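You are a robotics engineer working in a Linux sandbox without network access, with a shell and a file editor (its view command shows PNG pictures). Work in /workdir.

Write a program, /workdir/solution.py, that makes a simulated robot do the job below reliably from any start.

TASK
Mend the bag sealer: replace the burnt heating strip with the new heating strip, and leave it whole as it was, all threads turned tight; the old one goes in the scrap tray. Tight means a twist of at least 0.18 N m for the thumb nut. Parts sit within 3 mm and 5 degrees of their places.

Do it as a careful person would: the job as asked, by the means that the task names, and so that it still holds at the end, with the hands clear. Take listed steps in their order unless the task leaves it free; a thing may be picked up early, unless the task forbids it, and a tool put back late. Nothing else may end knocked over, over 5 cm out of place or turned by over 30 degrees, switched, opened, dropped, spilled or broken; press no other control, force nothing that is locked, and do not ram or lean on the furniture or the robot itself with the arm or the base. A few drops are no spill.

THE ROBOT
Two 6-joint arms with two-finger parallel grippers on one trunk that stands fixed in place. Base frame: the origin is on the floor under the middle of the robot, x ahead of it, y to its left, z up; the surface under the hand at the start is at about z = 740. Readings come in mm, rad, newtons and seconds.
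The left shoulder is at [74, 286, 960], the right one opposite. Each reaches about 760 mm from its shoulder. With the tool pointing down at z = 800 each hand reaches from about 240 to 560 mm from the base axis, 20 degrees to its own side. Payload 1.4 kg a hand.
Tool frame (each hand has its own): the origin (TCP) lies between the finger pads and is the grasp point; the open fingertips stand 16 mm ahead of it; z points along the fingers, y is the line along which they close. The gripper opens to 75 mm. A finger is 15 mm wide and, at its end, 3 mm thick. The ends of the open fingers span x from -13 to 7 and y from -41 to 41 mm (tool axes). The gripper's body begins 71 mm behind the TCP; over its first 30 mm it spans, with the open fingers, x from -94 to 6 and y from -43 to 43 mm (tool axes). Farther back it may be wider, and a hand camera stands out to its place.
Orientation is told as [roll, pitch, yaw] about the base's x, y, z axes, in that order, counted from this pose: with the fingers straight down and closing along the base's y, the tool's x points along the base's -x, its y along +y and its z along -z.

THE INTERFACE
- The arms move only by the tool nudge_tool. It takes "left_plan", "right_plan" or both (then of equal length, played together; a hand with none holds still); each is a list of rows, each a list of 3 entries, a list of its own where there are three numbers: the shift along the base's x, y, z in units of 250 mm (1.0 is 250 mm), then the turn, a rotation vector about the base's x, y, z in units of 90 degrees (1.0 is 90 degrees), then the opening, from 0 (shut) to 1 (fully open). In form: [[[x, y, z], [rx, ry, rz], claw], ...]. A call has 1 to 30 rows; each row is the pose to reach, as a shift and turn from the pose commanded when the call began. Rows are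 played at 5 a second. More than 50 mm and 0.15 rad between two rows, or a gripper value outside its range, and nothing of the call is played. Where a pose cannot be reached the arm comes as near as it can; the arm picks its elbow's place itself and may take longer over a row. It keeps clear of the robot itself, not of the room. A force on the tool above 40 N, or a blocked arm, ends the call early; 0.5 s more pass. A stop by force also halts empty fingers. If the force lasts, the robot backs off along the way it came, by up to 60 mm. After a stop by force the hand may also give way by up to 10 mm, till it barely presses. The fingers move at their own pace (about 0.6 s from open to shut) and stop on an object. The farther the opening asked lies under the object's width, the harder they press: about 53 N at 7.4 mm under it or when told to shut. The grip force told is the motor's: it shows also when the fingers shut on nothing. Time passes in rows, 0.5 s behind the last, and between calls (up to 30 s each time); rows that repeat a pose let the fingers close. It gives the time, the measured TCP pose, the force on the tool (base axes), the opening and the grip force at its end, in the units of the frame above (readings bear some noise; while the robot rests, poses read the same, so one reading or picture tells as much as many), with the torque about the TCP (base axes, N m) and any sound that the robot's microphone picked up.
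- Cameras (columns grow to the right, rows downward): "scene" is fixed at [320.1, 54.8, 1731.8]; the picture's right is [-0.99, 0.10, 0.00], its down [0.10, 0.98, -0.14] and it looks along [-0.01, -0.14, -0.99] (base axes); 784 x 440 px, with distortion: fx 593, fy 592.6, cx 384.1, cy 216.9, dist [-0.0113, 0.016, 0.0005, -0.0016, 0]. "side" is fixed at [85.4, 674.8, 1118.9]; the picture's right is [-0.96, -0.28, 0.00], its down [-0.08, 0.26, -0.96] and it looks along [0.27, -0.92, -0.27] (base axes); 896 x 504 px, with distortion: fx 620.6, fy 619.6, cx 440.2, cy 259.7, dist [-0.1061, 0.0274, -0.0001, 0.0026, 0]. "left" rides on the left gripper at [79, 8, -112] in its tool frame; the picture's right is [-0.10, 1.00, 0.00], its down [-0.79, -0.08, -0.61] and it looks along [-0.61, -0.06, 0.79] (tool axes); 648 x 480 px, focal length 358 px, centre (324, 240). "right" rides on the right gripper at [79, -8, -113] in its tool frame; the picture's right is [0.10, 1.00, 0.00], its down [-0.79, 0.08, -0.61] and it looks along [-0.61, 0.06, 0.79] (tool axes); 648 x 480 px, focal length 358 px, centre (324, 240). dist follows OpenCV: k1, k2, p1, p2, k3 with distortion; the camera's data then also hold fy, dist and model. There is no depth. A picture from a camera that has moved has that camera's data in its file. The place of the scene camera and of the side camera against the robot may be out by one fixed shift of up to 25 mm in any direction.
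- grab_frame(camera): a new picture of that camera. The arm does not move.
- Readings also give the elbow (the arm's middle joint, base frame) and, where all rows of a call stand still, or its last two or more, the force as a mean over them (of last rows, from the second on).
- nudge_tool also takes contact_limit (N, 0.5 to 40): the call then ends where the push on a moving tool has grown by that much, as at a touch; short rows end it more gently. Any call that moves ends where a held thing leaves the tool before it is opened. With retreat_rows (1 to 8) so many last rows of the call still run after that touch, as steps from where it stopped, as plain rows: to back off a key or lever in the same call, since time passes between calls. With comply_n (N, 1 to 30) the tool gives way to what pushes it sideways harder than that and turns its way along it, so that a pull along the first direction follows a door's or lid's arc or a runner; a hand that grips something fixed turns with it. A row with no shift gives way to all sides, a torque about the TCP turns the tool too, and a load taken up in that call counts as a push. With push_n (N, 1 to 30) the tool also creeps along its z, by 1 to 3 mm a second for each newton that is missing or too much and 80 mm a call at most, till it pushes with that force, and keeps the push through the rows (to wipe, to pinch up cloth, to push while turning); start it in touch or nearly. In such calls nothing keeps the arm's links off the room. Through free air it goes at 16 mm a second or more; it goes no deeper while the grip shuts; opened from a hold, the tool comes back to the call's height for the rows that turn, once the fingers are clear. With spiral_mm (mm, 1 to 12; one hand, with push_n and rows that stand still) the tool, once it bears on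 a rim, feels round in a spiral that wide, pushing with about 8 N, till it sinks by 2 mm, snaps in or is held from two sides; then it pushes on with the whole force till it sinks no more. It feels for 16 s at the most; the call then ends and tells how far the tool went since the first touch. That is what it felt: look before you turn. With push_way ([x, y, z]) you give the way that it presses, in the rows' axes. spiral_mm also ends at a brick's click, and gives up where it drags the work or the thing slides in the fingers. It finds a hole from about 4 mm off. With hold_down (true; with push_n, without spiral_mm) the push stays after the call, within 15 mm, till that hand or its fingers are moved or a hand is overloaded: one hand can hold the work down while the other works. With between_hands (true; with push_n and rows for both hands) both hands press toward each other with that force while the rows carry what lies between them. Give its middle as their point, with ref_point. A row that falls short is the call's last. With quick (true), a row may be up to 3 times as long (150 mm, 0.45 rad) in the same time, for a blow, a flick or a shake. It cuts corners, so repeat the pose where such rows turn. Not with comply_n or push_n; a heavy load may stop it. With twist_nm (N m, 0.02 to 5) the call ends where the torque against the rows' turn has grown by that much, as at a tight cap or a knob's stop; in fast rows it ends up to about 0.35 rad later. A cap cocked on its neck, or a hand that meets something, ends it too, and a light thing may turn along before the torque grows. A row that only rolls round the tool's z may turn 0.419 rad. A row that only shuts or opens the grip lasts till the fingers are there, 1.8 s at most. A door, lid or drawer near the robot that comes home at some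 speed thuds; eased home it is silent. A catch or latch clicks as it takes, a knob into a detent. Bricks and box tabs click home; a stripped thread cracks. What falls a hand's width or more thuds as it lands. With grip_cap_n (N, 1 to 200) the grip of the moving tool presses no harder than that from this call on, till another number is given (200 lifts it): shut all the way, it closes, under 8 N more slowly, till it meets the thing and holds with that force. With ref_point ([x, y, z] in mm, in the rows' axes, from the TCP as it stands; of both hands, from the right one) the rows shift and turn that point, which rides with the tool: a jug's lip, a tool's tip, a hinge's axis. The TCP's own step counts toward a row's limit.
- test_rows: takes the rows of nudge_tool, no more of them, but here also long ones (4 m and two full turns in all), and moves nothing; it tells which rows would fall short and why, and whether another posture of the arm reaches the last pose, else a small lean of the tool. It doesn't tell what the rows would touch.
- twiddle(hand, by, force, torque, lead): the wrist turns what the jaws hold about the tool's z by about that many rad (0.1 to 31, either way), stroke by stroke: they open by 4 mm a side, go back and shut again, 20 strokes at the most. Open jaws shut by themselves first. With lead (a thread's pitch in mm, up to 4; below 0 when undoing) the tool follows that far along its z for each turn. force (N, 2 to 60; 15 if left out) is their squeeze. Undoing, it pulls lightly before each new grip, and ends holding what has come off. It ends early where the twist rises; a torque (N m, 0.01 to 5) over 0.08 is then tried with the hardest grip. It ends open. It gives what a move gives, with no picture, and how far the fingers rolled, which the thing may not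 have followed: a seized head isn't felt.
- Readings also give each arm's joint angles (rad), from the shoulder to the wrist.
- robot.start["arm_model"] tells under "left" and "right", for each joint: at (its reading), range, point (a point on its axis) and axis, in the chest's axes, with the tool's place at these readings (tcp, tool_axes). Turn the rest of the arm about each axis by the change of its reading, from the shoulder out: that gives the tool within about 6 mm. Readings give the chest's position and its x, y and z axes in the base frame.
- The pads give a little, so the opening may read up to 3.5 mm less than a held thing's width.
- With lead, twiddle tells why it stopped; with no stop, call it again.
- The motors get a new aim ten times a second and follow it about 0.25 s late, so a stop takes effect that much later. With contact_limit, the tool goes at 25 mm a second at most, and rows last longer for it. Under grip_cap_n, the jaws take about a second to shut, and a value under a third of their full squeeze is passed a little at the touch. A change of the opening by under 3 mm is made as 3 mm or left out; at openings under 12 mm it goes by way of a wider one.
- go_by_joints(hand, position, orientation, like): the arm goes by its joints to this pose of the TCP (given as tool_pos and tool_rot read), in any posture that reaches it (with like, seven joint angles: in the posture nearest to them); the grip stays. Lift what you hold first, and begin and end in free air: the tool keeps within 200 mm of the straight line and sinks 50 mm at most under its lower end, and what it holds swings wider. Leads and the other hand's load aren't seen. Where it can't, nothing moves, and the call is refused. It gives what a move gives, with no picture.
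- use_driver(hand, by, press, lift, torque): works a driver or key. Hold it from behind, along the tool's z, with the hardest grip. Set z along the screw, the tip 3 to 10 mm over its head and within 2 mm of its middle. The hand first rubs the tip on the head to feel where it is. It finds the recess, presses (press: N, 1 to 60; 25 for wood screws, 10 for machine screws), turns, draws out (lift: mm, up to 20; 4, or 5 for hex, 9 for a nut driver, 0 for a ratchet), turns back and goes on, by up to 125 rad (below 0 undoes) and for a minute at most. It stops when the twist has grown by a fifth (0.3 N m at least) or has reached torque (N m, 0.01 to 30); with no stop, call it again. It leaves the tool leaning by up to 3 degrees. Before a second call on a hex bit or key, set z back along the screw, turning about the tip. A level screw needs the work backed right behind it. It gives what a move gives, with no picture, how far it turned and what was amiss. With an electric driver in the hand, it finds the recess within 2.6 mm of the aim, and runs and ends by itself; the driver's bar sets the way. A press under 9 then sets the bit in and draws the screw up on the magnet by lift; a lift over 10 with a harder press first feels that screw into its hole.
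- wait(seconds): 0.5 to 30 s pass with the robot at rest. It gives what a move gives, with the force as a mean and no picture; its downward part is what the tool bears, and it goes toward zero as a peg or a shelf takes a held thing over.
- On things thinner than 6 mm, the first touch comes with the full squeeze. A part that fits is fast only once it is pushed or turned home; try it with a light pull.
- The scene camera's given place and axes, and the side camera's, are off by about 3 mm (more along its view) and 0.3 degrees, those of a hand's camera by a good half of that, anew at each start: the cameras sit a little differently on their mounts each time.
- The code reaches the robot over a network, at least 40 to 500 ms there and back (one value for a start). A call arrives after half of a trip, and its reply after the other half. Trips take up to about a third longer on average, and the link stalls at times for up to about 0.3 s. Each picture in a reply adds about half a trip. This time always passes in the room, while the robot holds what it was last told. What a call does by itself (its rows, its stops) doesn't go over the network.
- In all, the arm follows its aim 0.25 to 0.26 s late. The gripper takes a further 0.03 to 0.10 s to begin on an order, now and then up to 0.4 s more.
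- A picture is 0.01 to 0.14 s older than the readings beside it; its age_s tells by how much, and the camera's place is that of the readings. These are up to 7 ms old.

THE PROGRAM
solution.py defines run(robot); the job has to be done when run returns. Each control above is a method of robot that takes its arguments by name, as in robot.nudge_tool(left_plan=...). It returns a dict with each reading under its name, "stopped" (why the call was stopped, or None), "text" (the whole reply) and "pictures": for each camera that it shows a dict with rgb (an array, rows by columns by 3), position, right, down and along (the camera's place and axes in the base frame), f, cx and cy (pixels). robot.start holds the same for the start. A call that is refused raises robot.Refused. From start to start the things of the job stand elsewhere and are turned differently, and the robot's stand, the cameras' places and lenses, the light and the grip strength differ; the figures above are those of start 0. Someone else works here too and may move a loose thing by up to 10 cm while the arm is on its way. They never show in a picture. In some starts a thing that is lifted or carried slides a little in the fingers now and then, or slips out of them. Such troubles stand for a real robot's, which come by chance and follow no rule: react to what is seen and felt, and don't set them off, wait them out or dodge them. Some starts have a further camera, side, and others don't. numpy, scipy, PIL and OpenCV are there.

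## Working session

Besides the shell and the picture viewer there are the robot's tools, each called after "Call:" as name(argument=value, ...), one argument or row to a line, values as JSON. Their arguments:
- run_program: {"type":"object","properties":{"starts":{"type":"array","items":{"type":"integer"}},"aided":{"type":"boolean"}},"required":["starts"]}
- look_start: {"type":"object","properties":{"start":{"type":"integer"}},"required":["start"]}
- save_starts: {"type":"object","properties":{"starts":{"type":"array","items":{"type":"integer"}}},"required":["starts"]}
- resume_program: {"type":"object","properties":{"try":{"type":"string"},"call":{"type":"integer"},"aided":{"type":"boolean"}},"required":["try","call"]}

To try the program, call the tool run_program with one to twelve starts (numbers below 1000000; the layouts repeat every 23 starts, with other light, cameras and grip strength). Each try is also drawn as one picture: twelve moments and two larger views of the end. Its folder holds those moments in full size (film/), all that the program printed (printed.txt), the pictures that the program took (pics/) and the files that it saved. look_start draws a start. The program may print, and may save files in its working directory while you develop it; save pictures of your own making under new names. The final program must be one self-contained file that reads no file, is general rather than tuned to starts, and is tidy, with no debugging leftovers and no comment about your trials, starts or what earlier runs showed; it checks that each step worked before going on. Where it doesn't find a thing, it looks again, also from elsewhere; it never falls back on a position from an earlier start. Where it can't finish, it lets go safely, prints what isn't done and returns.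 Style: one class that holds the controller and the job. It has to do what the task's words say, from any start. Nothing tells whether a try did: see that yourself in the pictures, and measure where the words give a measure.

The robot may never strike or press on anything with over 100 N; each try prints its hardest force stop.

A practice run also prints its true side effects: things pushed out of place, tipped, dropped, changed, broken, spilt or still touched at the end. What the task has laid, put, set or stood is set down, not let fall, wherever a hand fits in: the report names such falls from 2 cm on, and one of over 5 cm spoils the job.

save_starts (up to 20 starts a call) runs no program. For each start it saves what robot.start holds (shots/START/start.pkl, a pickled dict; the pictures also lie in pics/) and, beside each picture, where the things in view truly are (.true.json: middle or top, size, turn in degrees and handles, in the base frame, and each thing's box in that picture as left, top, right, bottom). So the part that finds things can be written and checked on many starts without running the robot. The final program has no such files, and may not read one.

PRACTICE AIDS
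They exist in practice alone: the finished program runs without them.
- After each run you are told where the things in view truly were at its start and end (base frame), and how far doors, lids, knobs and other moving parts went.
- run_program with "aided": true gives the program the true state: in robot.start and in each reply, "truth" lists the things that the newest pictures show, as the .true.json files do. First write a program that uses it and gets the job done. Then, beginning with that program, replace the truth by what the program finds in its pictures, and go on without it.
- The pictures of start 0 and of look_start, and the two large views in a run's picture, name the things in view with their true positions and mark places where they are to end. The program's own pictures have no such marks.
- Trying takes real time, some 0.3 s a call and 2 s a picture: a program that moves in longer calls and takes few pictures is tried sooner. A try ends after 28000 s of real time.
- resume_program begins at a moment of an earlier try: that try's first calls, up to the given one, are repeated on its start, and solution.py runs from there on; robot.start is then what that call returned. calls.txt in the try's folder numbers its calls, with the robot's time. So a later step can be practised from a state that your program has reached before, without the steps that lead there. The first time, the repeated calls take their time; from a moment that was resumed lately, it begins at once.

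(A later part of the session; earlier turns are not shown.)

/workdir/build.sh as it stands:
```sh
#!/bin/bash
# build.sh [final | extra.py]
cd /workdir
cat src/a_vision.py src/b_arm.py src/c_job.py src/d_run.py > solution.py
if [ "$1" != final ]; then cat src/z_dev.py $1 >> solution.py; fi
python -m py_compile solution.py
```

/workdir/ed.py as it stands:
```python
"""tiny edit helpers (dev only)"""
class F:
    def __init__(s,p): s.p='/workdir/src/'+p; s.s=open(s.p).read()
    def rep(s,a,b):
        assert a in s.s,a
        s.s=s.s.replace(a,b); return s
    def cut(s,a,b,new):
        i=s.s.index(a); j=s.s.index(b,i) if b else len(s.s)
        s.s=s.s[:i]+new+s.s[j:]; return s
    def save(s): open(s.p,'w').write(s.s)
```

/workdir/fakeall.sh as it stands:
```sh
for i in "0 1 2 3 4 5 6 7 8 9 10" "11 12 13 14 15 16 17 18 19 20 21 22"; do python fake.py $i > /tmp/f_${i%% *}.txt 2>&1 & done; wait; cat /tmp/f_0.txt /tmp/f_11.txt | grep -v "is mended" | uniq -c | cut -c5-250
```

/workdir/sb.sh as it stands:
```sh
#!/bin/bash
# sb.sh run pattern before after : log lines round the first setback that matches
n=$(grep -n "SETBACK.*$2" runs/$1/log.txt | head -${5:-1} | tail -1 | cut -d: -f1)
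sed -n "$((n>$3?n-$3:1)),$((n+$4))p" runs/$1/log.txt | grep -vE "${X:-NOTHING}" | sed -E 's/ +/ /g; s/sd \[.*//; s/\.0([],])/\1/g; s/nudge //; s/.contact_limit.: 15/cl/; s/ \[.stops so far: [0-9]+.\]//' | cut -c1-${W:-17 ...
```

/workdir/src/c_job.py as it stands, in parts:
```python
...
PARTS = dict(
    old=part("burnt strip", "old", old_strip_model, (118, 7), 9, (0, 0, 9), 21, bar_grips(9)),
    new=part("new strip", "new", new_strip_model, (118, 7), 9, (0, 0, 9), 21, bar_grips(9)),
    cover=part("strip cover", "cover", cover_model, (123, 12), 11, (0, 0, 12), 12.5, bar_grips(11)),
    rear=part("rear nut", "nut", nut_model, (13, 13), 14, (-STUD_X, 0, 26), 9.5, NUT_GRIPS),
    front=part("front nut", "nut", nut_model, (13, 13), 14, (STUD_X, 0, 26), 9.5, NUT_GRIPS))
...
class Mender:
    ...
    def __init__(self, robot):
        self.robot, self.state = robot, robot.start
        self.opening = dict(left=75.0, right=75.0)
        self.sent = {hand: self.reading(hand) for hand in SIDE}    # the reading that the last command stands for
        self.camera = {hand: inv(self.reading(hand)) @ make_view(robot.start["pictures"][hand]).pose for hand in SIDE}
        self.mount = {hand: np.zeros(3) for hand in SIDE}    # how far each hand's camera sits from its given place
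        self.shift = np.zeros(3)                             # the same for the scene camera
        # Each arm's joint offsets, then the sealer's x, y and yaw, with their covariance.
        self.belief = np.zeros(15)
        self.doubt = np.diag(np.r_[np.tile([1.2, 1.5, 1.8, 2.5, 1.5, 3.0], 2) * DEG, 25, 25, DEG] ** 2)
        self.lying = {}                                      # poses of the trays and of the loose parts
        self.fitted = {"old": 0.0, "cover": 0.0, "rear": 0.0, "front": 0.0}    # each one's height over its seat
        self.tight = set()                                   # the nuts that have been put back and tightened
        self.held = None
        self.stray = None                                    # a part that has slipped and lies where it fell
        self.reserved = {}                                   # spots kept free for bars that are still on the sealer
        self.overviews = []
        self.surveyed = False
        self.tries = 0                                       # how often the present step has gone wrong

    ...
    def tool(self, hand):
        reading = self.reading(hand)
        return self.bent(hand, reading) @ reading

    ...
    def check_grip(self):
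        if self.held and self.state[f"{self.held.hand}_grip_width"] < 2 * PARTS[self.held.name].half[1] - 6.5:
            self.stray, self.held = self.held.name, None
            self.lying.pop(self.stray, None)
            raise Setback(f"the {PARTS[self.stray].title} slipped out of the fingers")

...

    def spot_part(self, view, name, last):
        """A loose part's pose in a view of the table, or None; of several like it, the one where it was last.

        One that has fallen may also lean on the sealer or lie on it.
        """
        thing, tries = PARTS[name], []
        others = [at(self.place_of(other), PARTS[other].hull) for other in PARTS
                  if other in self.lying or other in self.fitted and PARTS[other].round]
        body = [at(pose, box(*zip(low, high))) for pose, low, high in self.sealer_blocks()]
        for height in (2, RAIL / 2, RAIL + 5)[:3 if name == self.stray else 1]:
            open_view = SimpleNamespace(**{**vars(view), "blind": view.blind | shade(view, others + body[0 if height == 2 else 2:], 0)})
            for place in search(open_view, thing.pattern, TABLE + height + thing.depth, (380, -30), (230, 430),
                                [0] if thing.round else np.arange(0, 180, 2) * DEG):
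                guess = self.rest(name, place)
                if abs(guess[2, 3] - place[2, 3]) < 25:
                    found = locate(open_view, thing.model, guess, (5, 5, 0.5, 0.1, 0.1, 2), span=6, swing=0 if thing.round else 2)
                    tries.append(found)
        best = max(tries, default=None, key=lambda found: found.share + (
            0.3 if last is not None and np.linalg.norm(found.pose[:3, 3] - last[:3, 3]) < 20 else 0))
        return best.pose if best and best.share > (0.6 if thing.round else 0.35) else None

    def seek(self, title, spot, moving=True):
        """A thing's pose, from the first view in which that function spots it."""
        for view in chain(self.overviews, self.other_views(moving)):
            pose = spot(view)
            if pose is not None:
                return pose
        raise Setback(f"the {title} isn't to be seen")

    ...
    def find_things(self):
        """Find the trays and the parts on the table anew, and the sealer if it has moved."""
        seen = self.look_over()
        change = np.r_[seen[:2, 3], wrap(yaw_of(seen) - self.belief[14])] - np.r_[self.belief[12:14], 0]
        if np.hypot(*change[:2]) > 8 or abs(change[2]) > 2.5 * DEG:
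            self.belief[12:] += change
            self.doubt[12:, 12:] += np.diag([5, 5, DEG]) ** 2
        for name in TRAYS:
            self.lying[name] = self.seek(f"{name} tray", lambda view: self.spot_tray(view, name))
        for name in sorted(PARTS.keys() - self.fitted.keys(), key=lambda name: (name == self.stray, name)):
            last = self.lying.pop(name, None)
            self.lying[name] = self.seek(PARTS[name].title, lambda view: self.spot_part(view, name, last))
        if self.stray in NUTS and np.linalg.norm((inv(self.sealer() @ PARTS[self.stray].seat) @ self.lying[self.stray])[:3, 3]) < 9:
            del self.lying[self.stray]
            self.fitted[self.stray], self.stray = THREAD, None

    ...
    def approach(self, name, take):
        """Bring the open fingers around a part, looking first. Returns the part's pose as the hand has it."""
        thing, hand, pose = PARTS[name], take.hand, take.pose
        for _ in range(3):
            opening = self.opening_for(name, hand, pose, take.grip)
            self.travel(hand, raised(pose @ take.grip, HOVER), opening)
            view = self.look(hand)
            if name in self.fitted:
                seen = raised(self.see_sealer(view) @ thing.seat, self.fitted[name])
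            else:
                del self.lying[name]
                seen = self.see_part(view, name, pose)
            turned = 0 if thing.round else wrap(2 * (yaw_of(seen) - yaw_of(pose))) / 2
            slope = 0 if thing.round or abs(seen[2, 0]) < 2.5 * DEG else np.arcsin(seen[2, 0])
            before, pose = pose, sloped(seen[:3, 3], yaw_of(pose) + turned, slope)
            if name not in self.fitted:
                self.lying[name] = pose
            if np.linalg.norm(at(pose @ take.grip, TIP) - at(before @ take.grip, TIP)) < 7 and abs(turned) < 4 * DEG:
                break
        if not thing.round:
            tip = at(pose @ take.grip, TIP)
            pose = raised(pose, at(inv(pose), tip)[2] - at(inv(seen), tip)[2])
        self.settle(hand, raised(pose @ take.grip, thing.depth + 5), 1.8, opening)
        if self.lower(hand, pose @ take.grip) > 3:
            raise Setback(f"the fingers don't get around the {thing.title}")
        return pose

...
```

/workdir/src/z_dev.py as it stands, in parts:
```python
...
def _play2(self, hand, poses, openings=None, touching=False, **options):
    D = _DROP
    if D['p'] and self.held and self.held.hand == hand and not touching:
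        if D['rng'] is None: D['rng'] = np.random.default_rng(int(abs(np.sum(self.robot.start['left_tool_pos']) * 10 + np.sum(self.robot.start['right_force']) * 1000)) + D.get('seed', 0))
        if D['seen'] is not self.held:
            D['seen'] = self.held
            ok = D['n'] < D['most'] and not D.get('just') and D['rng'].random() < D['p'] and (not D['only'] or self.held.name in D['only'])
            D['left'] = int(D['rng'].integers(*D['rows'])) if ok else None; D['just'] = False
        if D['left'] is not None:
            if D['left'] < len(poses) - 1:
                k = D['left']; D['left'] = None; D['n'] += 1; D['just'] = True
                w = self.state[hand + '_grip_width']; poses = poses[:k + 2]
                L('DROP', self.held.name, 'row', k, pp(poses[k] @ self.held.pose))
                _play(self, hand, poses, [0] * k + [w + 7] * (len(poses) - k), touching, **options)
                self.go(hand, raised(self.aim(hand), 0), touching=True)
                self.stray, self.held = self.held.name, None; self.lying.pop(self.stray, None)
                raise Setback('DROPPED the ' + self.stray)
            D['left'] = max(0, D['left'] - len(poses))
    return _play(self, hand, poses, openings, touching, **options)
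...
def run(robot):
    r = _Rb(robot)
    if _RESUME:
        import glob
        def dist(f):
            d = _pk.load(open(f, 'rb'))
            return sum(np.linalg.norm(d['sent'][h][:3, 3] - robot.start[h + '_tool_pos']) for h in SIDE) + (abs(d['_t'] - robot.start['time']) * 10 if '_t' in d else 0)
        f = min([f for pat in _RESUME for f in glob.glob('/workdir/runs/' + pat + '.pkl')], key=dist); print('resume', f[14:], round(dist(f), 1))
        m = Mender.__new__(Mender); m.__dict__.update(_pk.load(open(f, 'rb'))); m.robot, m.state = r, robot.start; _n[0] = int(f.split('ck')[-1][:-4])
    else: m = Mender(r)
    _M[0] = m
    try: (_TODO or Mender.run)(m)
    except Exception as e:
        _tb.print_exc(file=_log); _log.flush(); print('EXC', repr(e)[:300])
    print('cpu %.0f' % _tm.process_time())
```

```bash
cd /workdir && ls runs/033_start49/pics | tail -22 | head -20 | tr '\n' ' '; echo; ls runs/033_start46/pics | sed -n '20,60p' | tr '\n' ' '; echo; ls runs/033_start55/pics | sed -n '10,50p' | tr '\n' ' '; cat crop.py mont.py; tail -3 runs/033_start49/printed.txt
```

```text
359_left.json 359_left.png 361_left.json 361_left.png 363_left.json 363_left.png 365_left.json 365_left.png 367_left.json 367_left.png 369_left.json 369_left.png 372_right.json 372_right.png 374_right.json 374_right.png 377_right.json 377_right.png 379_right.json 379_right.png 
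011_left.png 013_left.json 013_left.png 018_right.json 018_right.png 021_right.json 021_right.png 024_scene.json 024_scene.png 025_left.json 025_left.png 026_right.json 026_right.png 027_scene.json 027_scene.png 028_left.json 028_left.png 029_right.json 029_right.png 033_left.json 033_left.png 094_left.json 094_left.png 105_right.json 105_right.png 166_right.json 166_right.png 175_right.json 175_right.png 183_right.json 183_right.png 190_right.json 190_right.png 199_scene.json 199_scene.png 200_left.json 200_left.png 201_right.json 201_right.png 209_scene.json 209_scene.png 
002_left.png 005_right.json 005_right.png 006_scene.json 006_scene.png 007_left.json 007_left.png 008_right.json 008_right.png 011_left.json 011_left.png 013_left.json 013_left.png 017_right.json 017_right.png 020_right.json 020_right.png 023_scene.json 023_scene.png 024_left.json 024_left.png 025_right.json 025_right.png 026_scene.json 026_scene.png 027_left.json 027_left.png 028_right.json 028_right.png 032_right.json 032_right.png 046_right.json 046_right.png 061_left.json 061_left.png 119_scene.json 119_scene.png 120_left.json 120_left.png 121_right.json 121_right.png import sys,cv2
from mont import mont
# usage: crop.py out cols scale file:x0,y0,w,h ...
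ims=[]
sc=float(sys.argv[3])
for a in sys.argv[4:]:
    f,b=a.split(':');x,y,w,h=map(int,b.split(','))
    i=cv2.imread(f)[y:y+h,x:x+w]
    i=cv2.resize(i,None,fx=sc,fy=sc,interpolation=cv2.INTER_CUBIC)
    i=(255*(i/255.)**0.7).astype('uint8')
    ims.append(i)
mont(ims,int(sys.argv[2]),sys.argv[1])
import sys,cv2,numpy as np
def mont(files,cols,out,scale=1.0):
    ims=[cv2.imread(f) if isinstance(f,str) else f for f in files]
    h=max(i.shape[0] for i in ims); w=max(i.shape[1] for i in ims)
    rows=(len(ims)+cols-1)//cols
    M=np.zeros((rows*h,cols*w,3),np.uint8)
    for k,i in enumerate(ims):
        M[k//cols*h:k//cols*h+i.shape[0],k%cols*w:k%cols*w+i.shape[1]]=i
    if scale!=1: M=cv2.resize(M,None,fx=scale,fy=scale,interpolation=cv2.INTER_AREA if scale<1 else cv2.INTER_CUBIC)
    cv2.imwrite(out,M)
if __name__=='__main__':
    mont(sys.argv[4:],int(sys.argv[2]),sys.argv[1],float(sys.argv[3]))
Setback: the strip cover isn't to be seen.
Not done: pick up the strip cover; lay the burnt strip in the scrap tray; fit the new strip; fit the strip cover; screw the front nut on; screw the rear nut on.
cpu 334
```

```bash
cd /workdir && python mont.py v/a.png 2 1 runs/033_start46/pics/199_scene.png runs/033_start49/pics/$(ls runs/033_start49/pics | grep scene.png | tail -1) runs/033_start55/pics/119_scene.png runs/033_start46/pics/183_right.png; ls runs/033_start49/pics | grep png | tr '\n' ' ' | cut -c1-900; echo;  ls runs/033_start55/pics | grep png | tr '\n' ' ' | cut -c200-900; echo; ls runs/033_start46/pics | grep png | tr '\n' ' ' | cut -c200-900
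```

```text
000_left.png 000_right.png 000_scene.png 000_side.png 002_left.png 005_right.png 006_scene.png 007_left.png 008_right.png 011_left.png 013_left.png 017_right.png 020_right.png 023_scene.png 024_left.png 025_right.png 026_scene.png 027_left.png 028_right.png 032_left.png 090_left.png 101_right.png 162_right.png 169_right.png 177_scene.png 178_left.png 179_right.png 180_scene.png 182_left.png 184_left.png 186_left.png 189_left.png 191_left.png 193_left.png 196_right.png 199_right.png 201_right.png 203_right.png 205_right.png 207_scene.png 208_left.png 209_right.png 210_scene.png 212_left.png 214_left.png 216_left.png 218_left.png 221_left.png 223_left.png 226_right.png 228_right.png 230_right.png 233_right.png 235_right.png 237_scene.png 238_left.png 239_right.png 240_scene.png 242_left.png 244_left.png 246_left.png 248_left.png 250_left.png 253_left.png 256_right.png 258_right.png 260_rig

png 025_right.png 026_scene.png 027_left.png 028_right.png 032_right.png 046_right.png 061_left.png 119_scene.png 120_left.png 121_right.png 122_scene.png 124_left.png 126_left.png 128_left.png 130_left.png 133_left.png 135_left.png 138_right.png 140_right.png 143_right.png 145_right.png 147_right.png 149_scene.png 150_left.png 151_right.png 152_scene.png 154_left.png 156_left.png 158_left.png 160_left.png 162_left.png 165_left.png 168_right.png 170_right.png 172_right.png 174_right.png 177_right.png 179_scene.png 180_left.png 181_right.png 182_scene.png 184_left.png 186_left.png 188_left.png 190_left.png 192_left.png 194_left.png 198_right.png 200_right.png 202_right.png 204_right.png 206_ri

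png 026_right.png 027_scene.png 028_left.png 029_right.png 033_left.png 094_left.png 105_right.png 166_right.png 175_right.png 183_right.png 190_right.png 199_scene.png 200_left.png 201_right.png 209_scene.png 210_left.png 211_right.png 212_scene.png 214_left.png 216_left.png 218_left.png 220_left.png 222_left.png 224_left.png 228_right.png 230_right.png 232_right.png 234_right.png 236_right.png 240_left.png 245_scene.png 246_left.png 247_right.png 248_scene.png 250_left.png 252_left.png 254_left.png 256_left.png 258_left.png 260_left.png 263_right.png 265_right.png 268_right.png 270_right.png 272_right.png 276_left.png 280_scene.png 281_left.png 282_right.png 283_scene.png 285_left.png 287_l
```

View /workdir/v/a.png

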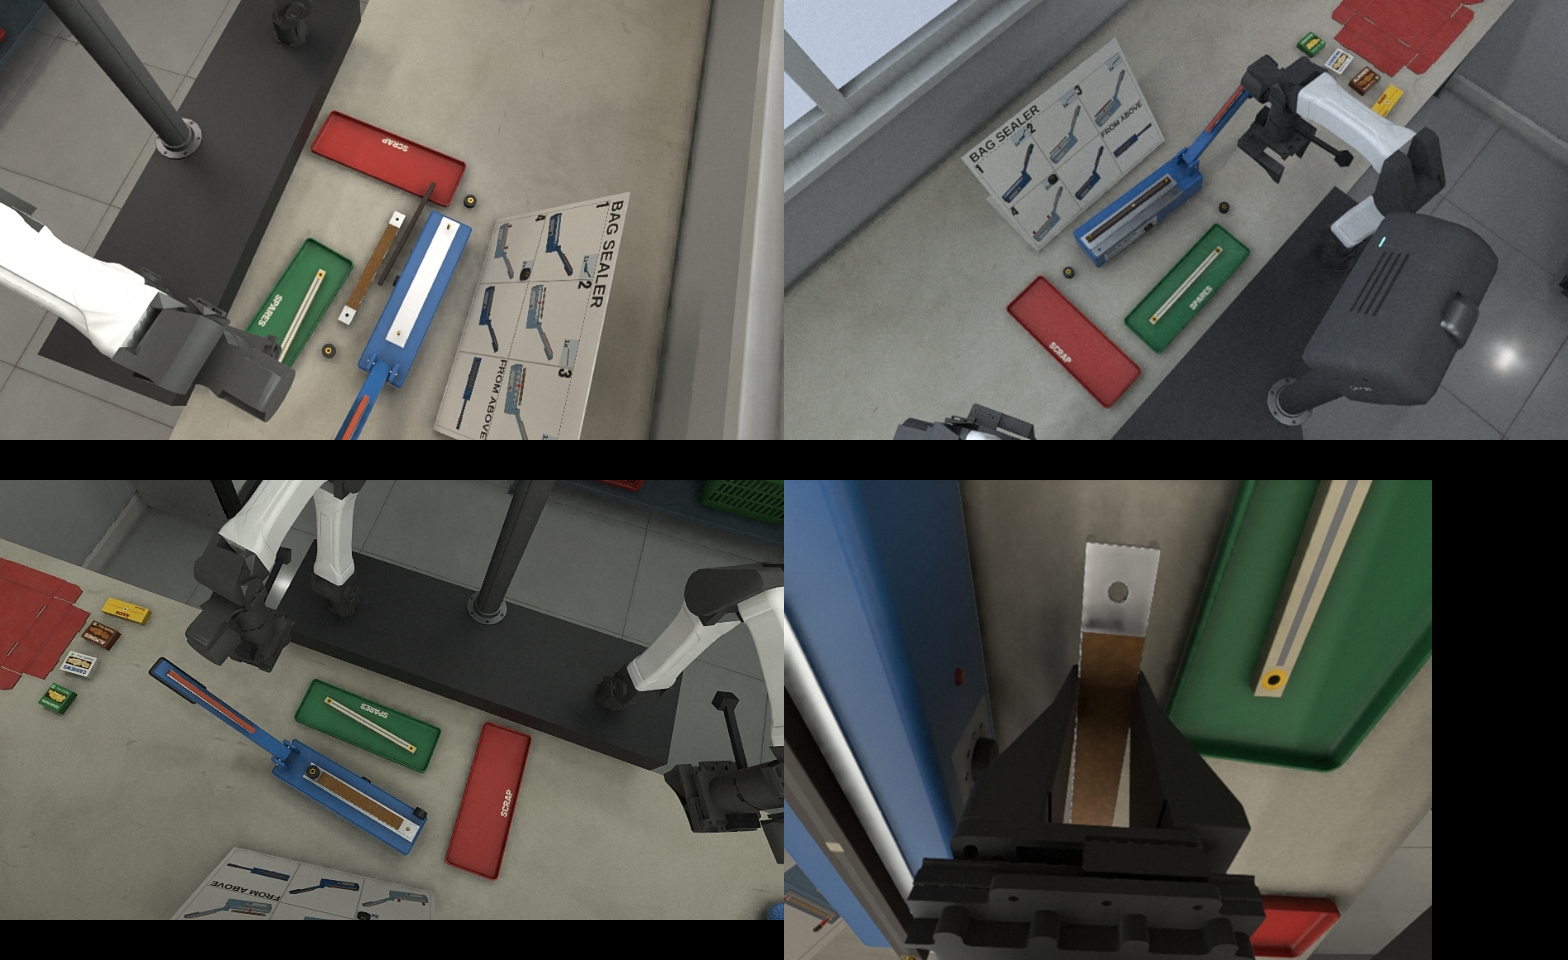

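```bash
cd /workdir && python - <<'E'
from ed import F
f=F('c_job.py')
f.rep('''        self.stray = None                                    # a part that has slipped and lies where it fell
''','''        self.stray = None                                    # a part that has slipped and lies where it fell
        self.last = {}                                       # where each loose part was last seen or held
''')
f.rep('''            self.stray, self.held = self.held.name, None
            self.lying.pop(self.stray, None)
''','''            self.last[self.held.name] = self.tool(self.held.hand) @ self.held.pose
            self.stray, self.held = self.held.name, None
            self.lying.pop(self.stray, None)
''')
f.rep('''    def spot_part(self, view, name, last):
        """A loose part's pose in a view of the table, or None; of several like it, the one where it was last.
''','''    def spot_part(self, view, name):
        """A loose part's pose in a view of the table, or None; of several like it, the one nearest to where it was.
''')
f.rep("(380, -30), (230, 430),","(370, -30), (220, 430),")
f.cut('''        best = max(tries, default=None''','''        return best.pose if best''','''        best = max(tries, default=None, key=lambda found: found.share - 0.12 * np.log(
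            10 + np.linalg.norm((found.pose - self.last.get(name, found.pose))[:2, 3])))
''')
f.rep('''            last = self.lying.pop(name, None)
            self.lying[name] = self.seek(PARTS[name].title, lambda view: self.spot_part(view, name, last))
''','''            if name in self.lying:
                self.last[name] = self.lying.pop(name)
            self.lying[name] = self.seek(PARTS[name].title, lambda view: self.spot_part(view, name))
''')
f.rep('''                del self.lying[name]
                seen = self.see_part''','''                self.last[name] = self.lying.pop(name)
                seen = self.see_part''')
f.save()
f=F('z_dev.py')
f.rep("self.stray, self.held = self.held.name, None;","self.last[self.held.name] = self.tool(hand) @ self.held.pose; self.stray, self.held = self.held.name, None;")
f.rep("m.robot, m.state = r, robot.start;","m.robot, m.state = r, robot.start; m.__dict__.setdefault('last', {});")
f.save()
E
grep -n "spot_part" *.py | grep -v solution; ./build.sh && bash fakeall.sh 2>&1 | tail -5
```

```text
e_1.py:119:f.cut('    def spot_part','    # ------------------------------------------------------------ planning','''    def spot_part(self, view, name, last):
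e_1.py:159:                self.lying[name] = self.seek(thing.title, lambda view: self.spot_part(view, name, last))
  1 18 ok ->(435,-5) ->(360,-365) cover:r0 ->(345,-185) old:r0 ->(336,150) new:r0 cover:r0 front:r15 rear:r15 t694 cpu11 leaf999
  1 19 ok ->(495,-5) ->(300,-410) cover:r0 ->(360,-200) old:r0 ->(361,126) new:r0 cover:r0 front:r15 rear:r10 t700 cpu8 leaf57
  1 20 ok ->(450,-35) ->(420,-335) cover:r0 ->(240,-155) old:r0 ->(405,25) old:l0 ->(433,180) new:r0 cover:r0 front:r30 rear:r15 t739 cpu12 leaf999
  1 21 ok ->(285,40) ->(390,-275) cover:r0 ->(375,-95) old:r0 ->(347,126) new:r0 cover:r0 front:l15 rear:r10 t703 cpu9 leaf71
  1 22 ok ->(510,160) ->(375,-215) cover:r0 ->(330,145) old:r0 ->(375,-35) old:l0 ->(338,276) new:r0 cover:r0 front:l15 rear:r10 t748 cpu13 leaf40
```

Call:
run_program(
  starts=[68,69,70,71,72,73,74,75,76,77,78,79],
)

```text
start 68: the program ran to its end; ended at 904 s after 380 calls; force stops 0; side effects: none; picture: runs/035_start68/film.png
truly, at the start (base frame, mm): bag sealer middle [478.0, -62.0, 803.0], turned -90.0 degrees; new heating strip middle [248.0, -108.0, 748.0], turned -100.0 degrees; strip cover middle [482.0, -34.0, 823.0], turned -90.0 degrees; thumb nut middle [483.0, 74.0, 836.0], turned -90.0 degrees; thumb nut middle [482.0, -142.0, 836.0], turned -90.0 degrees; burnt heating strip middle [482.0, -34.0, 821.0], turned -90.0 degrees; scrap tray top [338.0, 276.0, 744.0], turned -171.0 degrees; spares tray middle [243.0, -107.0, 748.0], turned -100.0 degrees; sealer arm middle [481.0, -336.0, 958.0], turned to 140.0 degrees (shut 0.0, open 140.0); scrap tray middle [338.0, 276.0, 748.0], turned -171.0 degrees; bag sealer leaflet middle [674.0, 7.0, 873.0], turned -93.0 degrees
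truly, at the end (base frame, mm): bag sealer middle [478.0, -62.0, 803.0], turned -90.0 degrees; new heating strip middle [482.0, -34.0, 821.0], turned -90.0 degrees; strip cover middle [483.0, -33.0, 823.0], turned -90.0 degrees; thumb nut middle [482.0, 74.0, 836.0], turned -151.0 degrees; thumb nut middle [482.0, -142.0, 836.0], turned -141.0 degrees; burnt heating strip middle [336.0, 274.0, 748.0], turned 10.0 degrees; scrap tray top [338.0, 276.0, 744.0], turned -171.0 degrees; sealer arm middle [481.0, -336.0, 958.0], turned to 140.0 degrees (shut 0.0, open 140.0); scrap tray middle [338.0, 276.0, 748.0], turned -171.0 degrees; spares tray middle [243.0, -107.0, 748.0], turned -100.0 degrees
truly, parts that move: sealer arm turns from 0 (shut) to 140 (open) degrees: 140 at the start, 140 to 140 on the way, 140 at the end
The sealer is mended.
cpu 44

start 69: the program ran to its end; ended at 896 s after 414 calls; force stops 0; side effects: none; picture: runs/035_start69/film.png
truly, at the start (base frame, mm): bag sealer middle [472.0, -126.0, 803.0], turned -97.0 degrees; new heating strip middle [277.0, -247.0, 748.0], turned -95.0 degrees; strip cover middle [480.0, -98.0, 823.0], turned -97.0 degrees; thumb nut middle [493.0, 9.0, 836.0], turned -97.0 degrees; thumb nut middle [466.0, -206.0, 836.0], turned -97.0 degrees; burnt heating strip middle [480.0, -98.0, 821.0], turned -97.0 degrees; scrap tray top [326.0, 146.0, 744.0], turned 174.0 degrees; sealer arm middle [441.0, -398.0, 958.0], turned to 140.0 degrees (shut 0.0, open 140.0); spares tray middle [256.0, -241.0, 748.0], turned -101.0 degrees; scrap tray middle [326.0, 146.0, 748.0], turned 174.0 degrees; bag sealer leaflet middle [674.0, -124.0, 873.0], turned -91.0 degrees
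truly, at the end (base frame, mm): bag sealer middle [472.0, -125.0, 803.0], turned -97.0 degrees; new heating strip middle [480.0, -97.0, 821.0], turned 83.0 degrees; strip cover middle [481.0, -97.0, 823.0], turned -97.0 degrees; thumb nut middle [493.0, 9.0, 836.0], turned 173.0 degrees; thumb nut middle [466.0, -205.0, 836.0], turned -141.0 degrees; burnt heating strip middle [330.0, 146.0, 748.0], turned 176.0 degrees; scrap tray top [326.0, 146.0, 744.0], turned 174.0 degrees; sealer arm middle [441.0, -398.0, 958.0], turned to 140.0 degrees (shut 0.0, open 140.0); spares tray middle [256.0, -241.0, 748.0], turned -101.0 degrees; scrap tray middle [326.0, 146.0, 748.0], turned 174.0 degrees
truly, parts that move: sealer arm turns from 0 (shut) to 140 (open) degrees: 140 at the start, 140 to 140 on the way, 140 at the end
Setback: the new strip slipped out of the fingers.
The sealer is mended.
cpu 57

start 70: the program ran to its end; ended at 803 s after 345 calls; force stops 0; side effects: none; picture: runs/035_start70/film.png
truly, at the start (base frame, mm): bag sealer middle [468.0, -74.0, 803.0], turned -99.0 degrees; new heating strip middle [283.0, -43.0, 748.0], turned 107.0 degrees; strip cover middle [476.0, -47.0, 823.0], turned -99.0 degrees; thumb nut middle [493.0, 60.0, 836.0], turned -99.0 degrees; thumb nut middle [460.0, -153.0, 836.0], turned -99.0 degrees; scrap tray top [383.0, 281.0, 744.0], turned -174.0 degrees; sealer arm middle [431.0, -345.0, 958.0], turned to 140.0 degrees (shut 0.0, open 140.0); spares tray middle [295.0, -78.0, 748.0], turned -86.0 degrees; scrap tray middle [383.0, 281.0, 748.0], turned -174.0 degrees; bag sealer leaflet middle [723.0, -103.0, 873.0], turned -79.0 degrees
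truly, at the end (base frame, mm): bag sealer middle [468.0, -73.0, 803.0], turned -98.0 degrees; new heating strip middle [476.0, -46.0, 821.0], turned 81.0 degrees; strip cover middle [477.0, -45.0, 823.0], turned -98.0 degrees; thumb nut middle [492.0, 61.0, 836.0], turned -136.0 degrees; thumb nut middle [460.0, -153.0, 836.0], turned -171.0 degrees; burnt heating strip middle [382.0, 277.0, 748.0], turned 6.0 degrees; scrap tray top [383.0, 282.0, 744.0], turned -174.0 degrees; sealer arm middle [431.0, -345.0, 958.0], turned to 140.0 degrees (shut 0.0, open 140.0); scrap tray middle [383.0, 282.0, 748.0], turned -174.0 degrees; spares tray middle [295.0, -78.0, 748.0], turned -86.0 degrees
truly, parts that move: sealer arm turns from 0 (shut) to 140 (open) degrees: 140 at the start, 140 to 140 on the way, 140 at the end
The sealer is mended.
cpu 42

start 71: the program ran to its end; ended at 874 s after 398 calls; force stops 0; side effects: none; picture: runs/035_start71/film.png
truly, at the start (base frame, mm): bag sealer middle [446.0, -79.0, 803.0], turned -88.0 degrees; new heating strip middle [237.0, -75.0, 748.0], turned -92.0 degrees; strip cover middle [449.0, -51.0, 823.0], turned -88.0 degrees; thumb nut middle [445.0, 57.0, 836.0], turned -88.0 degrees; thumb nut middle [454.0, -159.0, 836.0], turned -88.0 degrees; burnt heating strip middle [449.0, -51.0, 821.0], turned -88.0 degrees; scrap tray top [366.0, 228.0, 744.0], turned -161.0 degrees; sealer arm middle [461.0, -353.0, 958.0], turned to 140.0 degrees (shut 0.0, open 140.0); spares tray middle [232.0, -75.0, 748.0], turned -92.0 degrees; scrap tray middle [366.0, 228.0, 748.0], turned -161.0 degrees
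truly, at the end (base frame, mm): bag sealer middle [446.0, -79.0, 803.0], turned -88.0 degrees; new heating strip middle [449.0, -50.0, 821.0], turned -88.0 degrees; strip cover middle [449.0, -50.0, 823.0], turned -88.0 degrees; thumb nut middle [444.0, 57.0, 836.0], turned -146.0 degrees; thumb nut middle [453.0, -159.0, 836.0], turned -131.0 degrees; burnt heating strip middle [373.0, 223.0, 748.0], turned 18.0 degrees; scrap tray top [366.0, 228.0, 744.0], turned -161.0 degrees; sealer arm middle [462.0, -353.0, 958.0], turned to 140.0 degrees (shut 0.0, open 140.0); scrap tray middle [366.0, 228.0, 748.0], turned -161.0 degrees; spares tray middle [232.0, -75.0, 748.0], turned -92.0 degrees
truly, parts that move: sealer arm turns from 0 (shut) to 140 (open) degrees: 140 at the start, 140 to 140 on the way, 140 at the end
The sealer is mended.
cpu 45

start 72: the program ran to its end; ended at 920 s after 374 calls; force stops 0; side effects: none; picture: runs/035_start72/film.png
truly, at the start (base frame, mm): bag sealer middle [467.0, -121.0, 803.0], turned -98.0 degrees; new heating strip middle [275.0, -66.0, 748.0], turned -90.0 degrees; strip cover middle [475.0, -94.0, 823.0], turned -98.0 degrees; thumb nut middle [490.0, 13.0, 836.0], turned -98.0 degrees; thumb nut middle [460.0, -201.0, 836.0], turned -98.0 degrees; burnt heating strip middle [475.0, -94.0, 821.0], turned -98.0 degrees; scrap tray top [377.0, 194.0, 744.0], turned 180.0 degrees; sealer arm middle [432.0, -393.0, 958.0], turned to 140.0 degrees (shut 0.0, open 140.0); spares tray middle [270.0, -66.0, 748.0], turned -90.0 degrees; scrap tray middle [377.0, 194.0, 748.0], turned 180.0 degrees; bag sealer leaflet middle [672.0, -107.0, 873.0], turned -93.0 degrees
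truly, at the end (base frame, mm): bag sealer middle [467.0, -121.0, 803.0], turned -98.0 degrees; new heating strip middle [475.0, -94.0, 821.0], turned -98.0 degrees; strip cover middle [476.0, -93.0, 823.0], turned -98.0 degrees; thumb nut middle [490.0, 13.0, 836.0], turned 143.0 degrees; thumb nut middle [459.0, -201.0, 836.0], turned -147.0 degrees; burnt heating strip middle [396.0, 215.0, 748.0], turned 1.0 degrees; scrap tray top [377.0, 194.0, 744.0], turned 180.0 degrees; sealer arm middle [432.0, -393.0, 958.0], turned to 140.0 degrees (shut 0.0, open 140.0); scrap tray middle [377.0, 194.0, 748.0], turned 180.0 degrees; spares tray middle [270.0, -66.0, 748.0], turned -90.0 degrees
truly, parts that move: sealer arm turns from 0 (shut) to 140 (open) degrees: 140 at the start, 140 to 140 on the way, 140 at the end
Setback: the front nut isn't where it was.
The sealer is mended.
cpu 47

start 73: the program ran to its end; ended at 989 s after 383 calls; force stops 0; side effects: none; picture: runs/035_start73/film.png
truly, at the start (base frame, mm): bag sealer middle [442.0, -47.0, 803.0], turned -97.0 degrees; new heating strip middle [243.0, -80.0, 748.0], turned 88.0 degrees; strip cover middle [450.0, -20.0, 823.0], turned -97.0 degrees; thumb nut middle [463.0, 87.0, 836.0], turned -97.0 degrees; thumb nut middle [436.0, -127.0, 836.0], turned -97.0 degrees; scrap tray top [344.0, 268.0, 744.0], turned 178.0 degrees; sealer arm middle [410.0, -319.0, 958.0], turned to 140.0 degrees (shut 0.0, open 140.0); spares tray middle [248.0, -53.0, 748.0], turned -90.0 degrees; scrap tray middle [344.0, 268.0, 748.0], turned 178.0 degrees; bag sealer leaflet middle [675.0, 57.0, 873.0], turned -85.0 degrees
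truly, at the end (base frame, mm): bag sealer middle [442.0, -47.0, 803.0], turned -97.0 degrees; new heating strip middle [450.0, -19.0, 821.0], turned 83.0 degrees; strip cover middle [450.0, -20.0, 823.0], turned -98.0 degrees; thumb nut middle [463.0, 87.0, 836.0], turned 132.0 degrees; thumb nut middle [436.0, -127.0, 836.0], turned -170.0 degrees; burnt heating strip middle [342.0, 267.0, 748.0], turned -1.0 degrees; scrap tray top [344.0, 268.0, 744.0], turned 178.0 degrees; sealer arm middle [411.0, -320.0, 958.0], turned to 140.0 degrees (shut 0.0, open 140.0); scrap tray middle [344.0, 268.0, 748.0], turned 178.0 degrees; spares tray middle [248.0, -53.0, 748.0], turned -90.0 degrees
truly, parts that move: sealer arm turns from 0 (shut) to 140 (open) degrees: 140 at the start, 140 to 140 on the way, 140 at the end
Setback: no free way for the right hand.
The sealer is mended.
cpu 57

start 74: the program ran to its end; ended at 727 s after 337 calls; force stops 0; side effects: none; picture: runs/035_start74/film.png
truly, at the start (base frame, mm): bag sealer middle [445.0, -44.0, 803.0], turned -89.0 degrees; new heating strip middle [221.0, -89.0, 748.0], turned 93.0 degrees; strip cover middle [449.0, -16.0, 823.0], turned -89.0 degrees; thumb nut middle [447.0, 92.0, 836.0], turned -89.0 degrees; thumb nut middle [451.0, -124.0, 836.0], turned -89.0 degrees; burnt heating strip middle [449.0, -16.0, 821.0], turned -89.0 degrees; scrap tray top [391.0, 277.0, 744.0], turned 177.0 degrees; spares tray middle [245.0, -61.0, 748.0], turned -99.0 degrees; sealer arm middle [454.0, -318.0, 958.0], turned to 140.0 degrees (shut 0.0, open 140.0); scrap tray middle [391.0, 277.0, 748.0], turned 177.0 degrees
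truly, at the end (base frame, mm): bag sealer middle [445.0, -44.0, 803.0], turned -89.0 degrees; new heating strip middle [257.0, -59.0, 748.0], turned 95.0 degrees; strip cover middle [354.0, -18.0, 745.0], turned -104.0 degrees; thumb nut middle [382.0, 161.0, 747.0], turned -69.0 degrees; thumb nut middle [341.0, -214.0, 747.0], turned -26.0 degrees; burnt heating strip middle [396.0, 279.0, 748.0], turned -3.0 degrees; scrap tray top [391.0, 277.0, 744.0], turned 177.0 degrees; sealer arm middle [454.0, -318.0, 958.0], turned to 140.0 degrees (shut 0.0, open 140.0); scrap tray middle [391.0, 277.0, 748.0], turned 177.0 degrees; spares tray middle [245.0, -61.0, 748.0], turned -99.0 degrees
truly, parts that move: sealer arm turns from 0 (shut) to 140 (open) degrees: 140 at the start, 140 to 140 on the way, 140 at the end
Setback: the new strip isn't where it was.
Setback: no place to put the burnt strip down.
Setback: no place to put the burnt strip down.
Setback: no place to put the burnt strip down.
Setback: no place to put the burnt strip down.
Setback: no place to put the burnt strip down.
Setback: no place to put the burnt strip down.
Setback: no place to put the burnt strip down.
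Not done: lay the burnt strip in the scrap tray; fit the new strip; fit the strip cover; screw the front nut on; screw the rear nut on.
cpu 83

start 75: the program ran to its end; ended at 888 s after 361 calls; force stops 0; side effects: none; picture: runs/035_start75/film.png
truly, at the start (base frame, mm): bag sealer middle [460.0, -120.0, 803.0], turned -104.0 degrees; new heating strip middle [254.0, -145.0, 748.0], turned 95.0 degrees; strip cover middle [471.0, -94.0, 823.0], turned -104.0 degrees; thumb nut middle [497.0, 11.0, 836.0], turned -104.0 degrees; thumb nut middle [445.0, -199.0, 836.0], turned -104.0 degrees; burnt heating strip middle [471.0, -94.0, 821.0], turned -104.0 degrees; scrap tray top [438.0, 143.0, 744.0], turned -180.0 degrees; sealer arm middle [397.0, -387.0, 958.0], turned to 140.0 degrees (shut 0.0, open 140.0); spares tray middle [281.0, -122.0, 748.0], turned -84.0 degrees; scrap tray middle [438.0, 143.0, 748.0], turned -180.0 degrees; bag sealer leaflet middle [722.0, -174.0, 873.0], turned -100.0 degrees
truly, at the end (base frame, mm): bag sealer middle [460.0, -120.0, 803.0], turned -104.0 degrees; new heating strip middle [471.0, -93.0, 821.0], turned 76.0 degrees; strip cover middle [472.0, -94.0, 823.0], turned -104.0 degrees; thumb nut middle [497.0, 11.0, 836.0], turned -76.0 degrees; thumb nut middle [445.0, -199.0, 836.0], turned -179.0 degrees; burnt heating strip middle [427.0, 124.0, 748.0], turned -178.0 degrees; scrap tray top [438.0, 143.0, 744.0], turned -180.0 degrees; sealer arm middle [397.0, -387.0, 958.0], turned to 140.0 degrees (shut 0.0, open 140.0); spares tray middle [281.0, -122.0, 748.0], turned -84.0 degrees; scrap tray middle [438.0, 143.0, 748.0], turned -180.0 degrees
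truly, parts that move: sealer arm turns from 0 (shut) to 140 (open) degrees: 140 at the start, 140 to 140 on the way, 140 at the end
The sealer is mended.
cpu 55

start 76: the program ran to its end; ended at 844 s after 365 calls; force stops 0; side effects: none; picture: runs/035_start76/film.png
truly, at the start (base frame, mm): bag sealer middle [441.0, -194.0, 803.0], turned -113.0 degrees; new heating strip middle [246.0, -168.0, 748.0], turned -89.0 degrees; strip cover middle [456.0, -170.0, 823.0], turned -113.0 degrees; thumb nut middle [497.0, -70.0, 836.0], turned -113.0 degrees; thumb nut middle [414.0, -270.0, 836.0], turned -113.0 degrees; scrap tray top [364.0, 136.0, 744.0], turned -165.0 degrees; sealer arm middle [339.0, -449.0, 958.0], turned to 140.0 degrees (shut 0.0, open 140.0); spares tray middle [241.0, -168.0, 748.0], turned -89.0 degrees; scrap tray middle [364.0, 136.0, 748.0], turned -165.0 degrees; bag sealer leaflet middle [674.0, -146.0, 873.0], turned -93.0 degrees
truly, at the end (base frame, mm): bag sealer middle [441.0, -194.0, 803.0], turned -113.0 degrees; new heating strip middle [457.0, -169.0, 821.0], turned -113.0 degrees; strip cover middle [457.0, -169.0, 823.0], turned -113.0 degrees; thumb nut middle [498.0, -70.0, 836.0], turned -174.0 degrees; thumb nut middle [414.0, -270.0, 836.0], turned -146.0 degrees; burnt heating strip middle [359.0, 127.0, 748.0], turned -166.0 degrees; scrap tray top [364.0, 136.0, 744.0], turned -165.0 degrees; sealer arm middle [339.0, -449.0, 958.0], turned to 140.0 degrees (shut 0.0, open 140.0); spares tray middle [241.0, -168.0, 748.0], turned -89.0 degrees; scrap tray middle [364.0, 136.0, 748.0], turned -165.0 degrees
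truly, parts that move: sealer arm turns from 0 (shut) to 140 (open) degrees: 140 at the start, 140 to 140 on the way, 140 at the end
The sealer is mended.
cpu 40

start 77: the program ran to its end; ended at 1406 s after 666 calls; force stops 0; side effects: none; picture: runs/035_start77/film.png
truly, at the start (base frame, mm): bag sealer middle [466.0, -63.0, 803.0], turned -75.0 degrees; new heating strip middle [288.0, -2.0, 748.0], turned -88.0 degrees; strip cover middle [462.0, -34.0, 823.0], turned -75.0 degrees; thumb nut middle [435.0, 70.0, 836.0], turned -75.0 degrees; thumb nut middle [490.0, -139.0, 836.0], turned -75.0 degrees; burnt heating strip middle [462.0, -34.0, 821.0], turned -75.0 degrees; scrap tray top [383.0, 276.0, 744.0], turned -176.0 degrees; scrap tray middle [383.0, 276.0, 748.0], turned -176.0 degrees; spares tray middle [284.0, -27.0, 748.0], turned -97.0 degrees; sealer arm middle [539.0, -327.0, 958.0], turned to 140.0 degrees (shut 0.0, open 140.0)
truly, at the end (base frame, mm): bag sealer middle [465.0, -63.0, 803.0], turned -75.0 degrees; new heating strip middle [462.0, -34.0, 821.0], turned -75.0 degrees; strip cover middle [461.0, -34.0, 823.0], turned -75.0 degrees; thumb nut middle [434.0, 70.0, 836.0], turned 62.0 degrees; thumb nut middle [489.0, -139.0, 836.0], turned 39.0 degrees; burnt heating strip middle [412.0, 271.0, 748.0], turned 2.0 degrees; scrap tray top [383.0, 276.0, 744.0], turned -176.0 degrees; scrap tray middle [383.0, 276.0, 748.0], turned -176.0 degrees; sealer arm middle [539.0, -327.0, 958.0], turned to 140.0 degrees (shut 0.0, open 140.0); spares tray middle [284.0, -27.0, 748.0], turned -97.0 degrees
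truly, parts that move: sealer arm turns from 0 (shut) to 140 (open) degrees: 140 at the start, 140 to 140 on the way, 140 at the end
Setback: the strip cover isn't where it was.
Setback: the rear nut doesn't go onto its stud.
The sealer is mended.
cpu 85

start 78: the program ran to its end; ended at 879 s after 406 calls; force stops 0; side effects: none; picture: runs/035_start78/film.png
truly, at the start (base frame, mm): bag sealer middle [434.0, -133.0, 803.0], turned -99.0 degrees; new heating strip middle [178.0, -143.0, 744.0], turned 90.0 degrees; strip cover middle [443.0, -106.0, 823.0], turned -99.0 degrees; thumb nut middle [460.0, 0.0, 836.0], turned -99.0 degrees; thumb nut middle [425.0, -213.0, 836.0], turned -99.0 degrees; scrap tray top [326.0, 144.0, 744.0], turned -178.0 degrees; sealer arm middle [394.0, -405.0, 958.0], turned to 140.0 degrees (shut 0.0, open 140.0); spares tray middle [271.0, -161.0, 748.0], turned -92.0 degrees; scrap tray middle [326.0, 144.0, 748.0], turned -178.0 degrees; bag sealer leaflet middle [676.0, -97.0, 873.0], turned -81.0 degrees
truly, at the end (base frame, mm): bag sealer middle [435.0, -133.0, 803.0], turned -99.0 degrees; strip cover middle [444.0, -105.0, 823.0], turned -99.0 degrees; thumb nut middle [461.0, 0.0, 836.0], turned -151.0 degrees; thumb nut middle [425.0, -213.0, 836.0], turned -140.0 degrees; burnt heating strip middle [329.0, 139.0, 748.0], turned -178.0 degrees; scrap tray top [326.0, 144.0, 744.0], turned -178.0 degrees; sealer arm middle [394.0, -404.0, 958.0], turned to 140.0 degrees (shut 0.0, open 140.0); spares tray middle [271.0, -161.0, 748.0], turned -92.0 degrees; scrap tray middle [326.0, 144.0, 748.0], turned -178.0 degrees
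truly, parts that move: sealer arm turns from 0 (shut) to 140 (open) degrees: 140 at the start, 140 to 140 on the way, 140 at the end
The sealer is mended.
cpu 53

start 79: the program ran to its end; ended at 910 s after 366 calls; force stops 0; side effects: none; picture: runs/035_start79/film.png
truly, at the start (base frame, mm): bag sealer middle [485.0, -179.0, 803.0], turned -87.0 degrees; new heating strip middle [309.0, -178.0, 748.0], turned 107.0 degrees; strip cover middle [488.0, -151.0, 823.0], turned -87.0 degrees; thumb nut middle [482.0, -43.0, 836.0], turned -87.0 degrees; thumb nut middle [493.0, -259.0, 836.0], turned -87.0 degrees; scrap tray top [379.0, 182.0, 744.0], turned 171.0 degrees; spares tray middle [307.0, -145.0, 748.0], turned -93.0 degrees; sealer arm middle [503.0, -453.0, 958.0], turned to 140.0 degrees (shut 0.0, open 140.0); scrap tray middle [379.0, 182.0, 748.0], turned 171.0 degrees
truly, at the end (base frame, mm): bag sealer middle [485.0, -179.0, 803.0], turned -87.0 degrees; new heating strip middle [488.0, -150.0, 821.0], turned -87.0 degrees; strip cover middle [489.0, -150.0, 823.0], turned -87.0 degrees; thumb nut middle [482.0, -43.0, 836.0], turned -144.0 degrees; thumb nut middle [493.0, -258.0, 836.0], turned -120.0 degrees; burnt heating strip middle [382.0, 185.0, 748.0], turned 170.0 degrees; scrap tray top [379.0, 182.0, 744.0], turned 171.0 degrees; sealer arm middle [503.0, -452.0, 958.0], turned to 140.0 degrees (shut 0.0, open 140.0); spares tray middle [307.0, -145.0, 748.0], turned -93.0 degrees; scrap tray middle [379.0, 182.0, 748.0], turned 171.0 degrees
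truly, parts that move: sealer arm turns from 0 (shut) to 140 (open) degrees: 140 at the start, 140 to 140 on the way, 140 at the end
The sealer is mended.
cpu 47
```

```bash
cd /workdir && W=330 X="nudge" ./sb.sh 035_start74 "isn't where" 6 32; echo; W=200 ./sb.sh 035_start73 "no free way" 12 3
```

```text
 423.7 #160 > fetch new
 423.7 #160 > approach new
 430.1 #163 locate 25 new_strip_model span 8 share 0.05 chg [ 0.65 6.05 -0.01 0. 0. 2.04] 
 430.1 #163 locate 26 new_strip_model span 30 share 0.22 chg [ 28.07 -28.77 0.08 -0. 0.02 2.87] 
 430.1 #163 !! SETBACK approach the new strip isn't where it was
 430.1 #163 > regroup
 430.1 #163 > regroup
 436.2 #165 > find_things
 439.9 #169 locate 27 sealer_model span 10 share 0.95 chg [-9.38 0.04 0.39 0.1 -0.05 -0.8 ] 
 439.9 #169 locate 28 cover_model span 6 share 0.94 chg [-0.85 -0.19 -0.09 0. -0.02 0.38] 
 439.9 #169 locate 29 cover_model span 6 share 0.36 chg [-0.04 0.88 -0.02 0. 0. 2.34] 
 439.9 #169 locate 30 cover_model span 6 share 0.37 chg [ 0. -0.53 -0.01 0. 0. 0.28] 
 439.9 #169 locate 31 nut_model span 6 share 0.89 chg [ 0.99 -1.23 -0.02 -0. -0. 0. ] 
 439.9 #169 locate 32 nut_model span 6 share 0.62 chg [-3.5 4.75 -0.04 0. 0. 0. ] 
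 439.9 #169 locate 33 new_strip_model span 6 share 0.74 chg [ 2.02 0.72 0.01 0. -0.01 1.06] 
 439.9 #169 locate 34 new_strip_model span 6 share 0.43 chg [ 1.06 -0.99 0.03 0. 0. -1.01] 
 439.9 #169 locate 35 new_strip_model span 6 share 0.16 chg [ 1.44 2.76 0. -0. 0. 1.69] 
 439.9 #169 locate 36 old_strip_model span 6 share 0.4 chg [-0.35 -0.7 -0.01 0. 0. -0.66] 
 439.9 #169 locate 37 old_strip_model span 6 share 0.39 chg [ 4.55 0.68 -0.02 0. 0. -0.68] 
 439.9 #169 locate 38 old_strip_model span 6 share 0.11 chg [ 0.04 1.09 -0. 0. 0. 0.86] 
 439.9 #169 locate 39 nut_model span 6 share 0.69 chg [-0.07 -1.56 -0.01 0. 0. 0. ] 
 439.9 #169 shift [-14.02 6.45 7.5 ] mount [-2.37 -0.76 3.53] [ 4.58 -0.79 -4.15] {'spares': '[240. -64. 744.] [ 0. 0. 82.]', 'scrap': '[384. 276. 744.] [ 0. 0. 176.]', 'cover': '[348. -19.9 750.9] [ 0. -0. 76.4]', 'front': '[376. 158.3 754. ] [-0. -0. 0.]', 'new': '[251.6 -60.5 753. ] [ 0. -0. 95.1]', 'old': '[185. -17.9 749. ]
 439.9 #169 CHECKPOINT regroup 169
 439.9 #169 CHECKPOINT regroup 169
 439.9 #169 > fetch old
 439.9 #169 > park old
 439.9 #169 > way_to_park old
 439.9 #169 !! SETBACK way_to_park no place to put the burnt strip down
 439.9 #169 > regroup
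 439.9 #169 > regroup
 439.9 #169 > find_things
 439.9 #172 locate 40 sealer_model span 10 share 0.96 chg [-9.22 0.1 0.88 0.09 -0.07 -0.81] 
 439.9 #172 locate 41 cover_model span 6 share 0.95 chg [-0.83 -0.21 -0.1 0. -0.02 0.37] 
 439.9 #172 locate 42 cover_model span 6 share 0.37 chg [-0.04 0.85 -0.02 0. 0. 2.31] 

 482.7 #181 > check_seat new
 486.9 #182 r n16 d[-199.4 -251.5 127.4] r[ 1. 1.4 -82.2] -> [242, -334.5, 995.3] F[1.1, 1, 0.2] M[0.01, -0.02, -0.04] w24.8 0N 
 490.4 #183 l n13 d[ 231.9 -309.8 -88.2] r[ -0.4 -15.3 -51.3] -> [461.1, 90.7, 904.3] F[-2.9, 1.5, -0.3] M[0.01, -0.02, 0] w74.9 0N 
 490.4 #184 locate 41 sealer_model span 8 share 0.85 chg [-1.54 1.27 1.2 -0.15 -0.24 0.2 ] 
 490.4 #184 locate 42 new_strip_model span 2 share 0.89 chg [ 0.4 0.08 -0.36 0.04 0.3 -0.45] 
 490.4 #184 locate 43 new_strip_model span 2 share 0.69 chg [-1. -0.27 -0.96 0.36 4.24 0.46] 
 490.4 #184 seated [ 0.42 0.08 -0.36] [ 0.41 -1.62 -1.48]
 490.4 #184 CHECKPOINT install 184
 490.4 #184 > install cover
 490.4 #184 > fetch cover
 490.4 #184 > approach cover
 494.9 #185 l n13 d[-230.8 308.6 87.6] r[ 0.6 15.3 50.6] -> [231.4, 397.7, 992.4] F[-0.1, 0.4, -0.1] M[-0.02, 0, -0.01] w74.9 0N 
 494.9 #185 !! SETBACK approach no free way for the right hand
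 494.9 #185 > regroup
 494.9 #185 > regroup
 494.9 #185 > find_things
```

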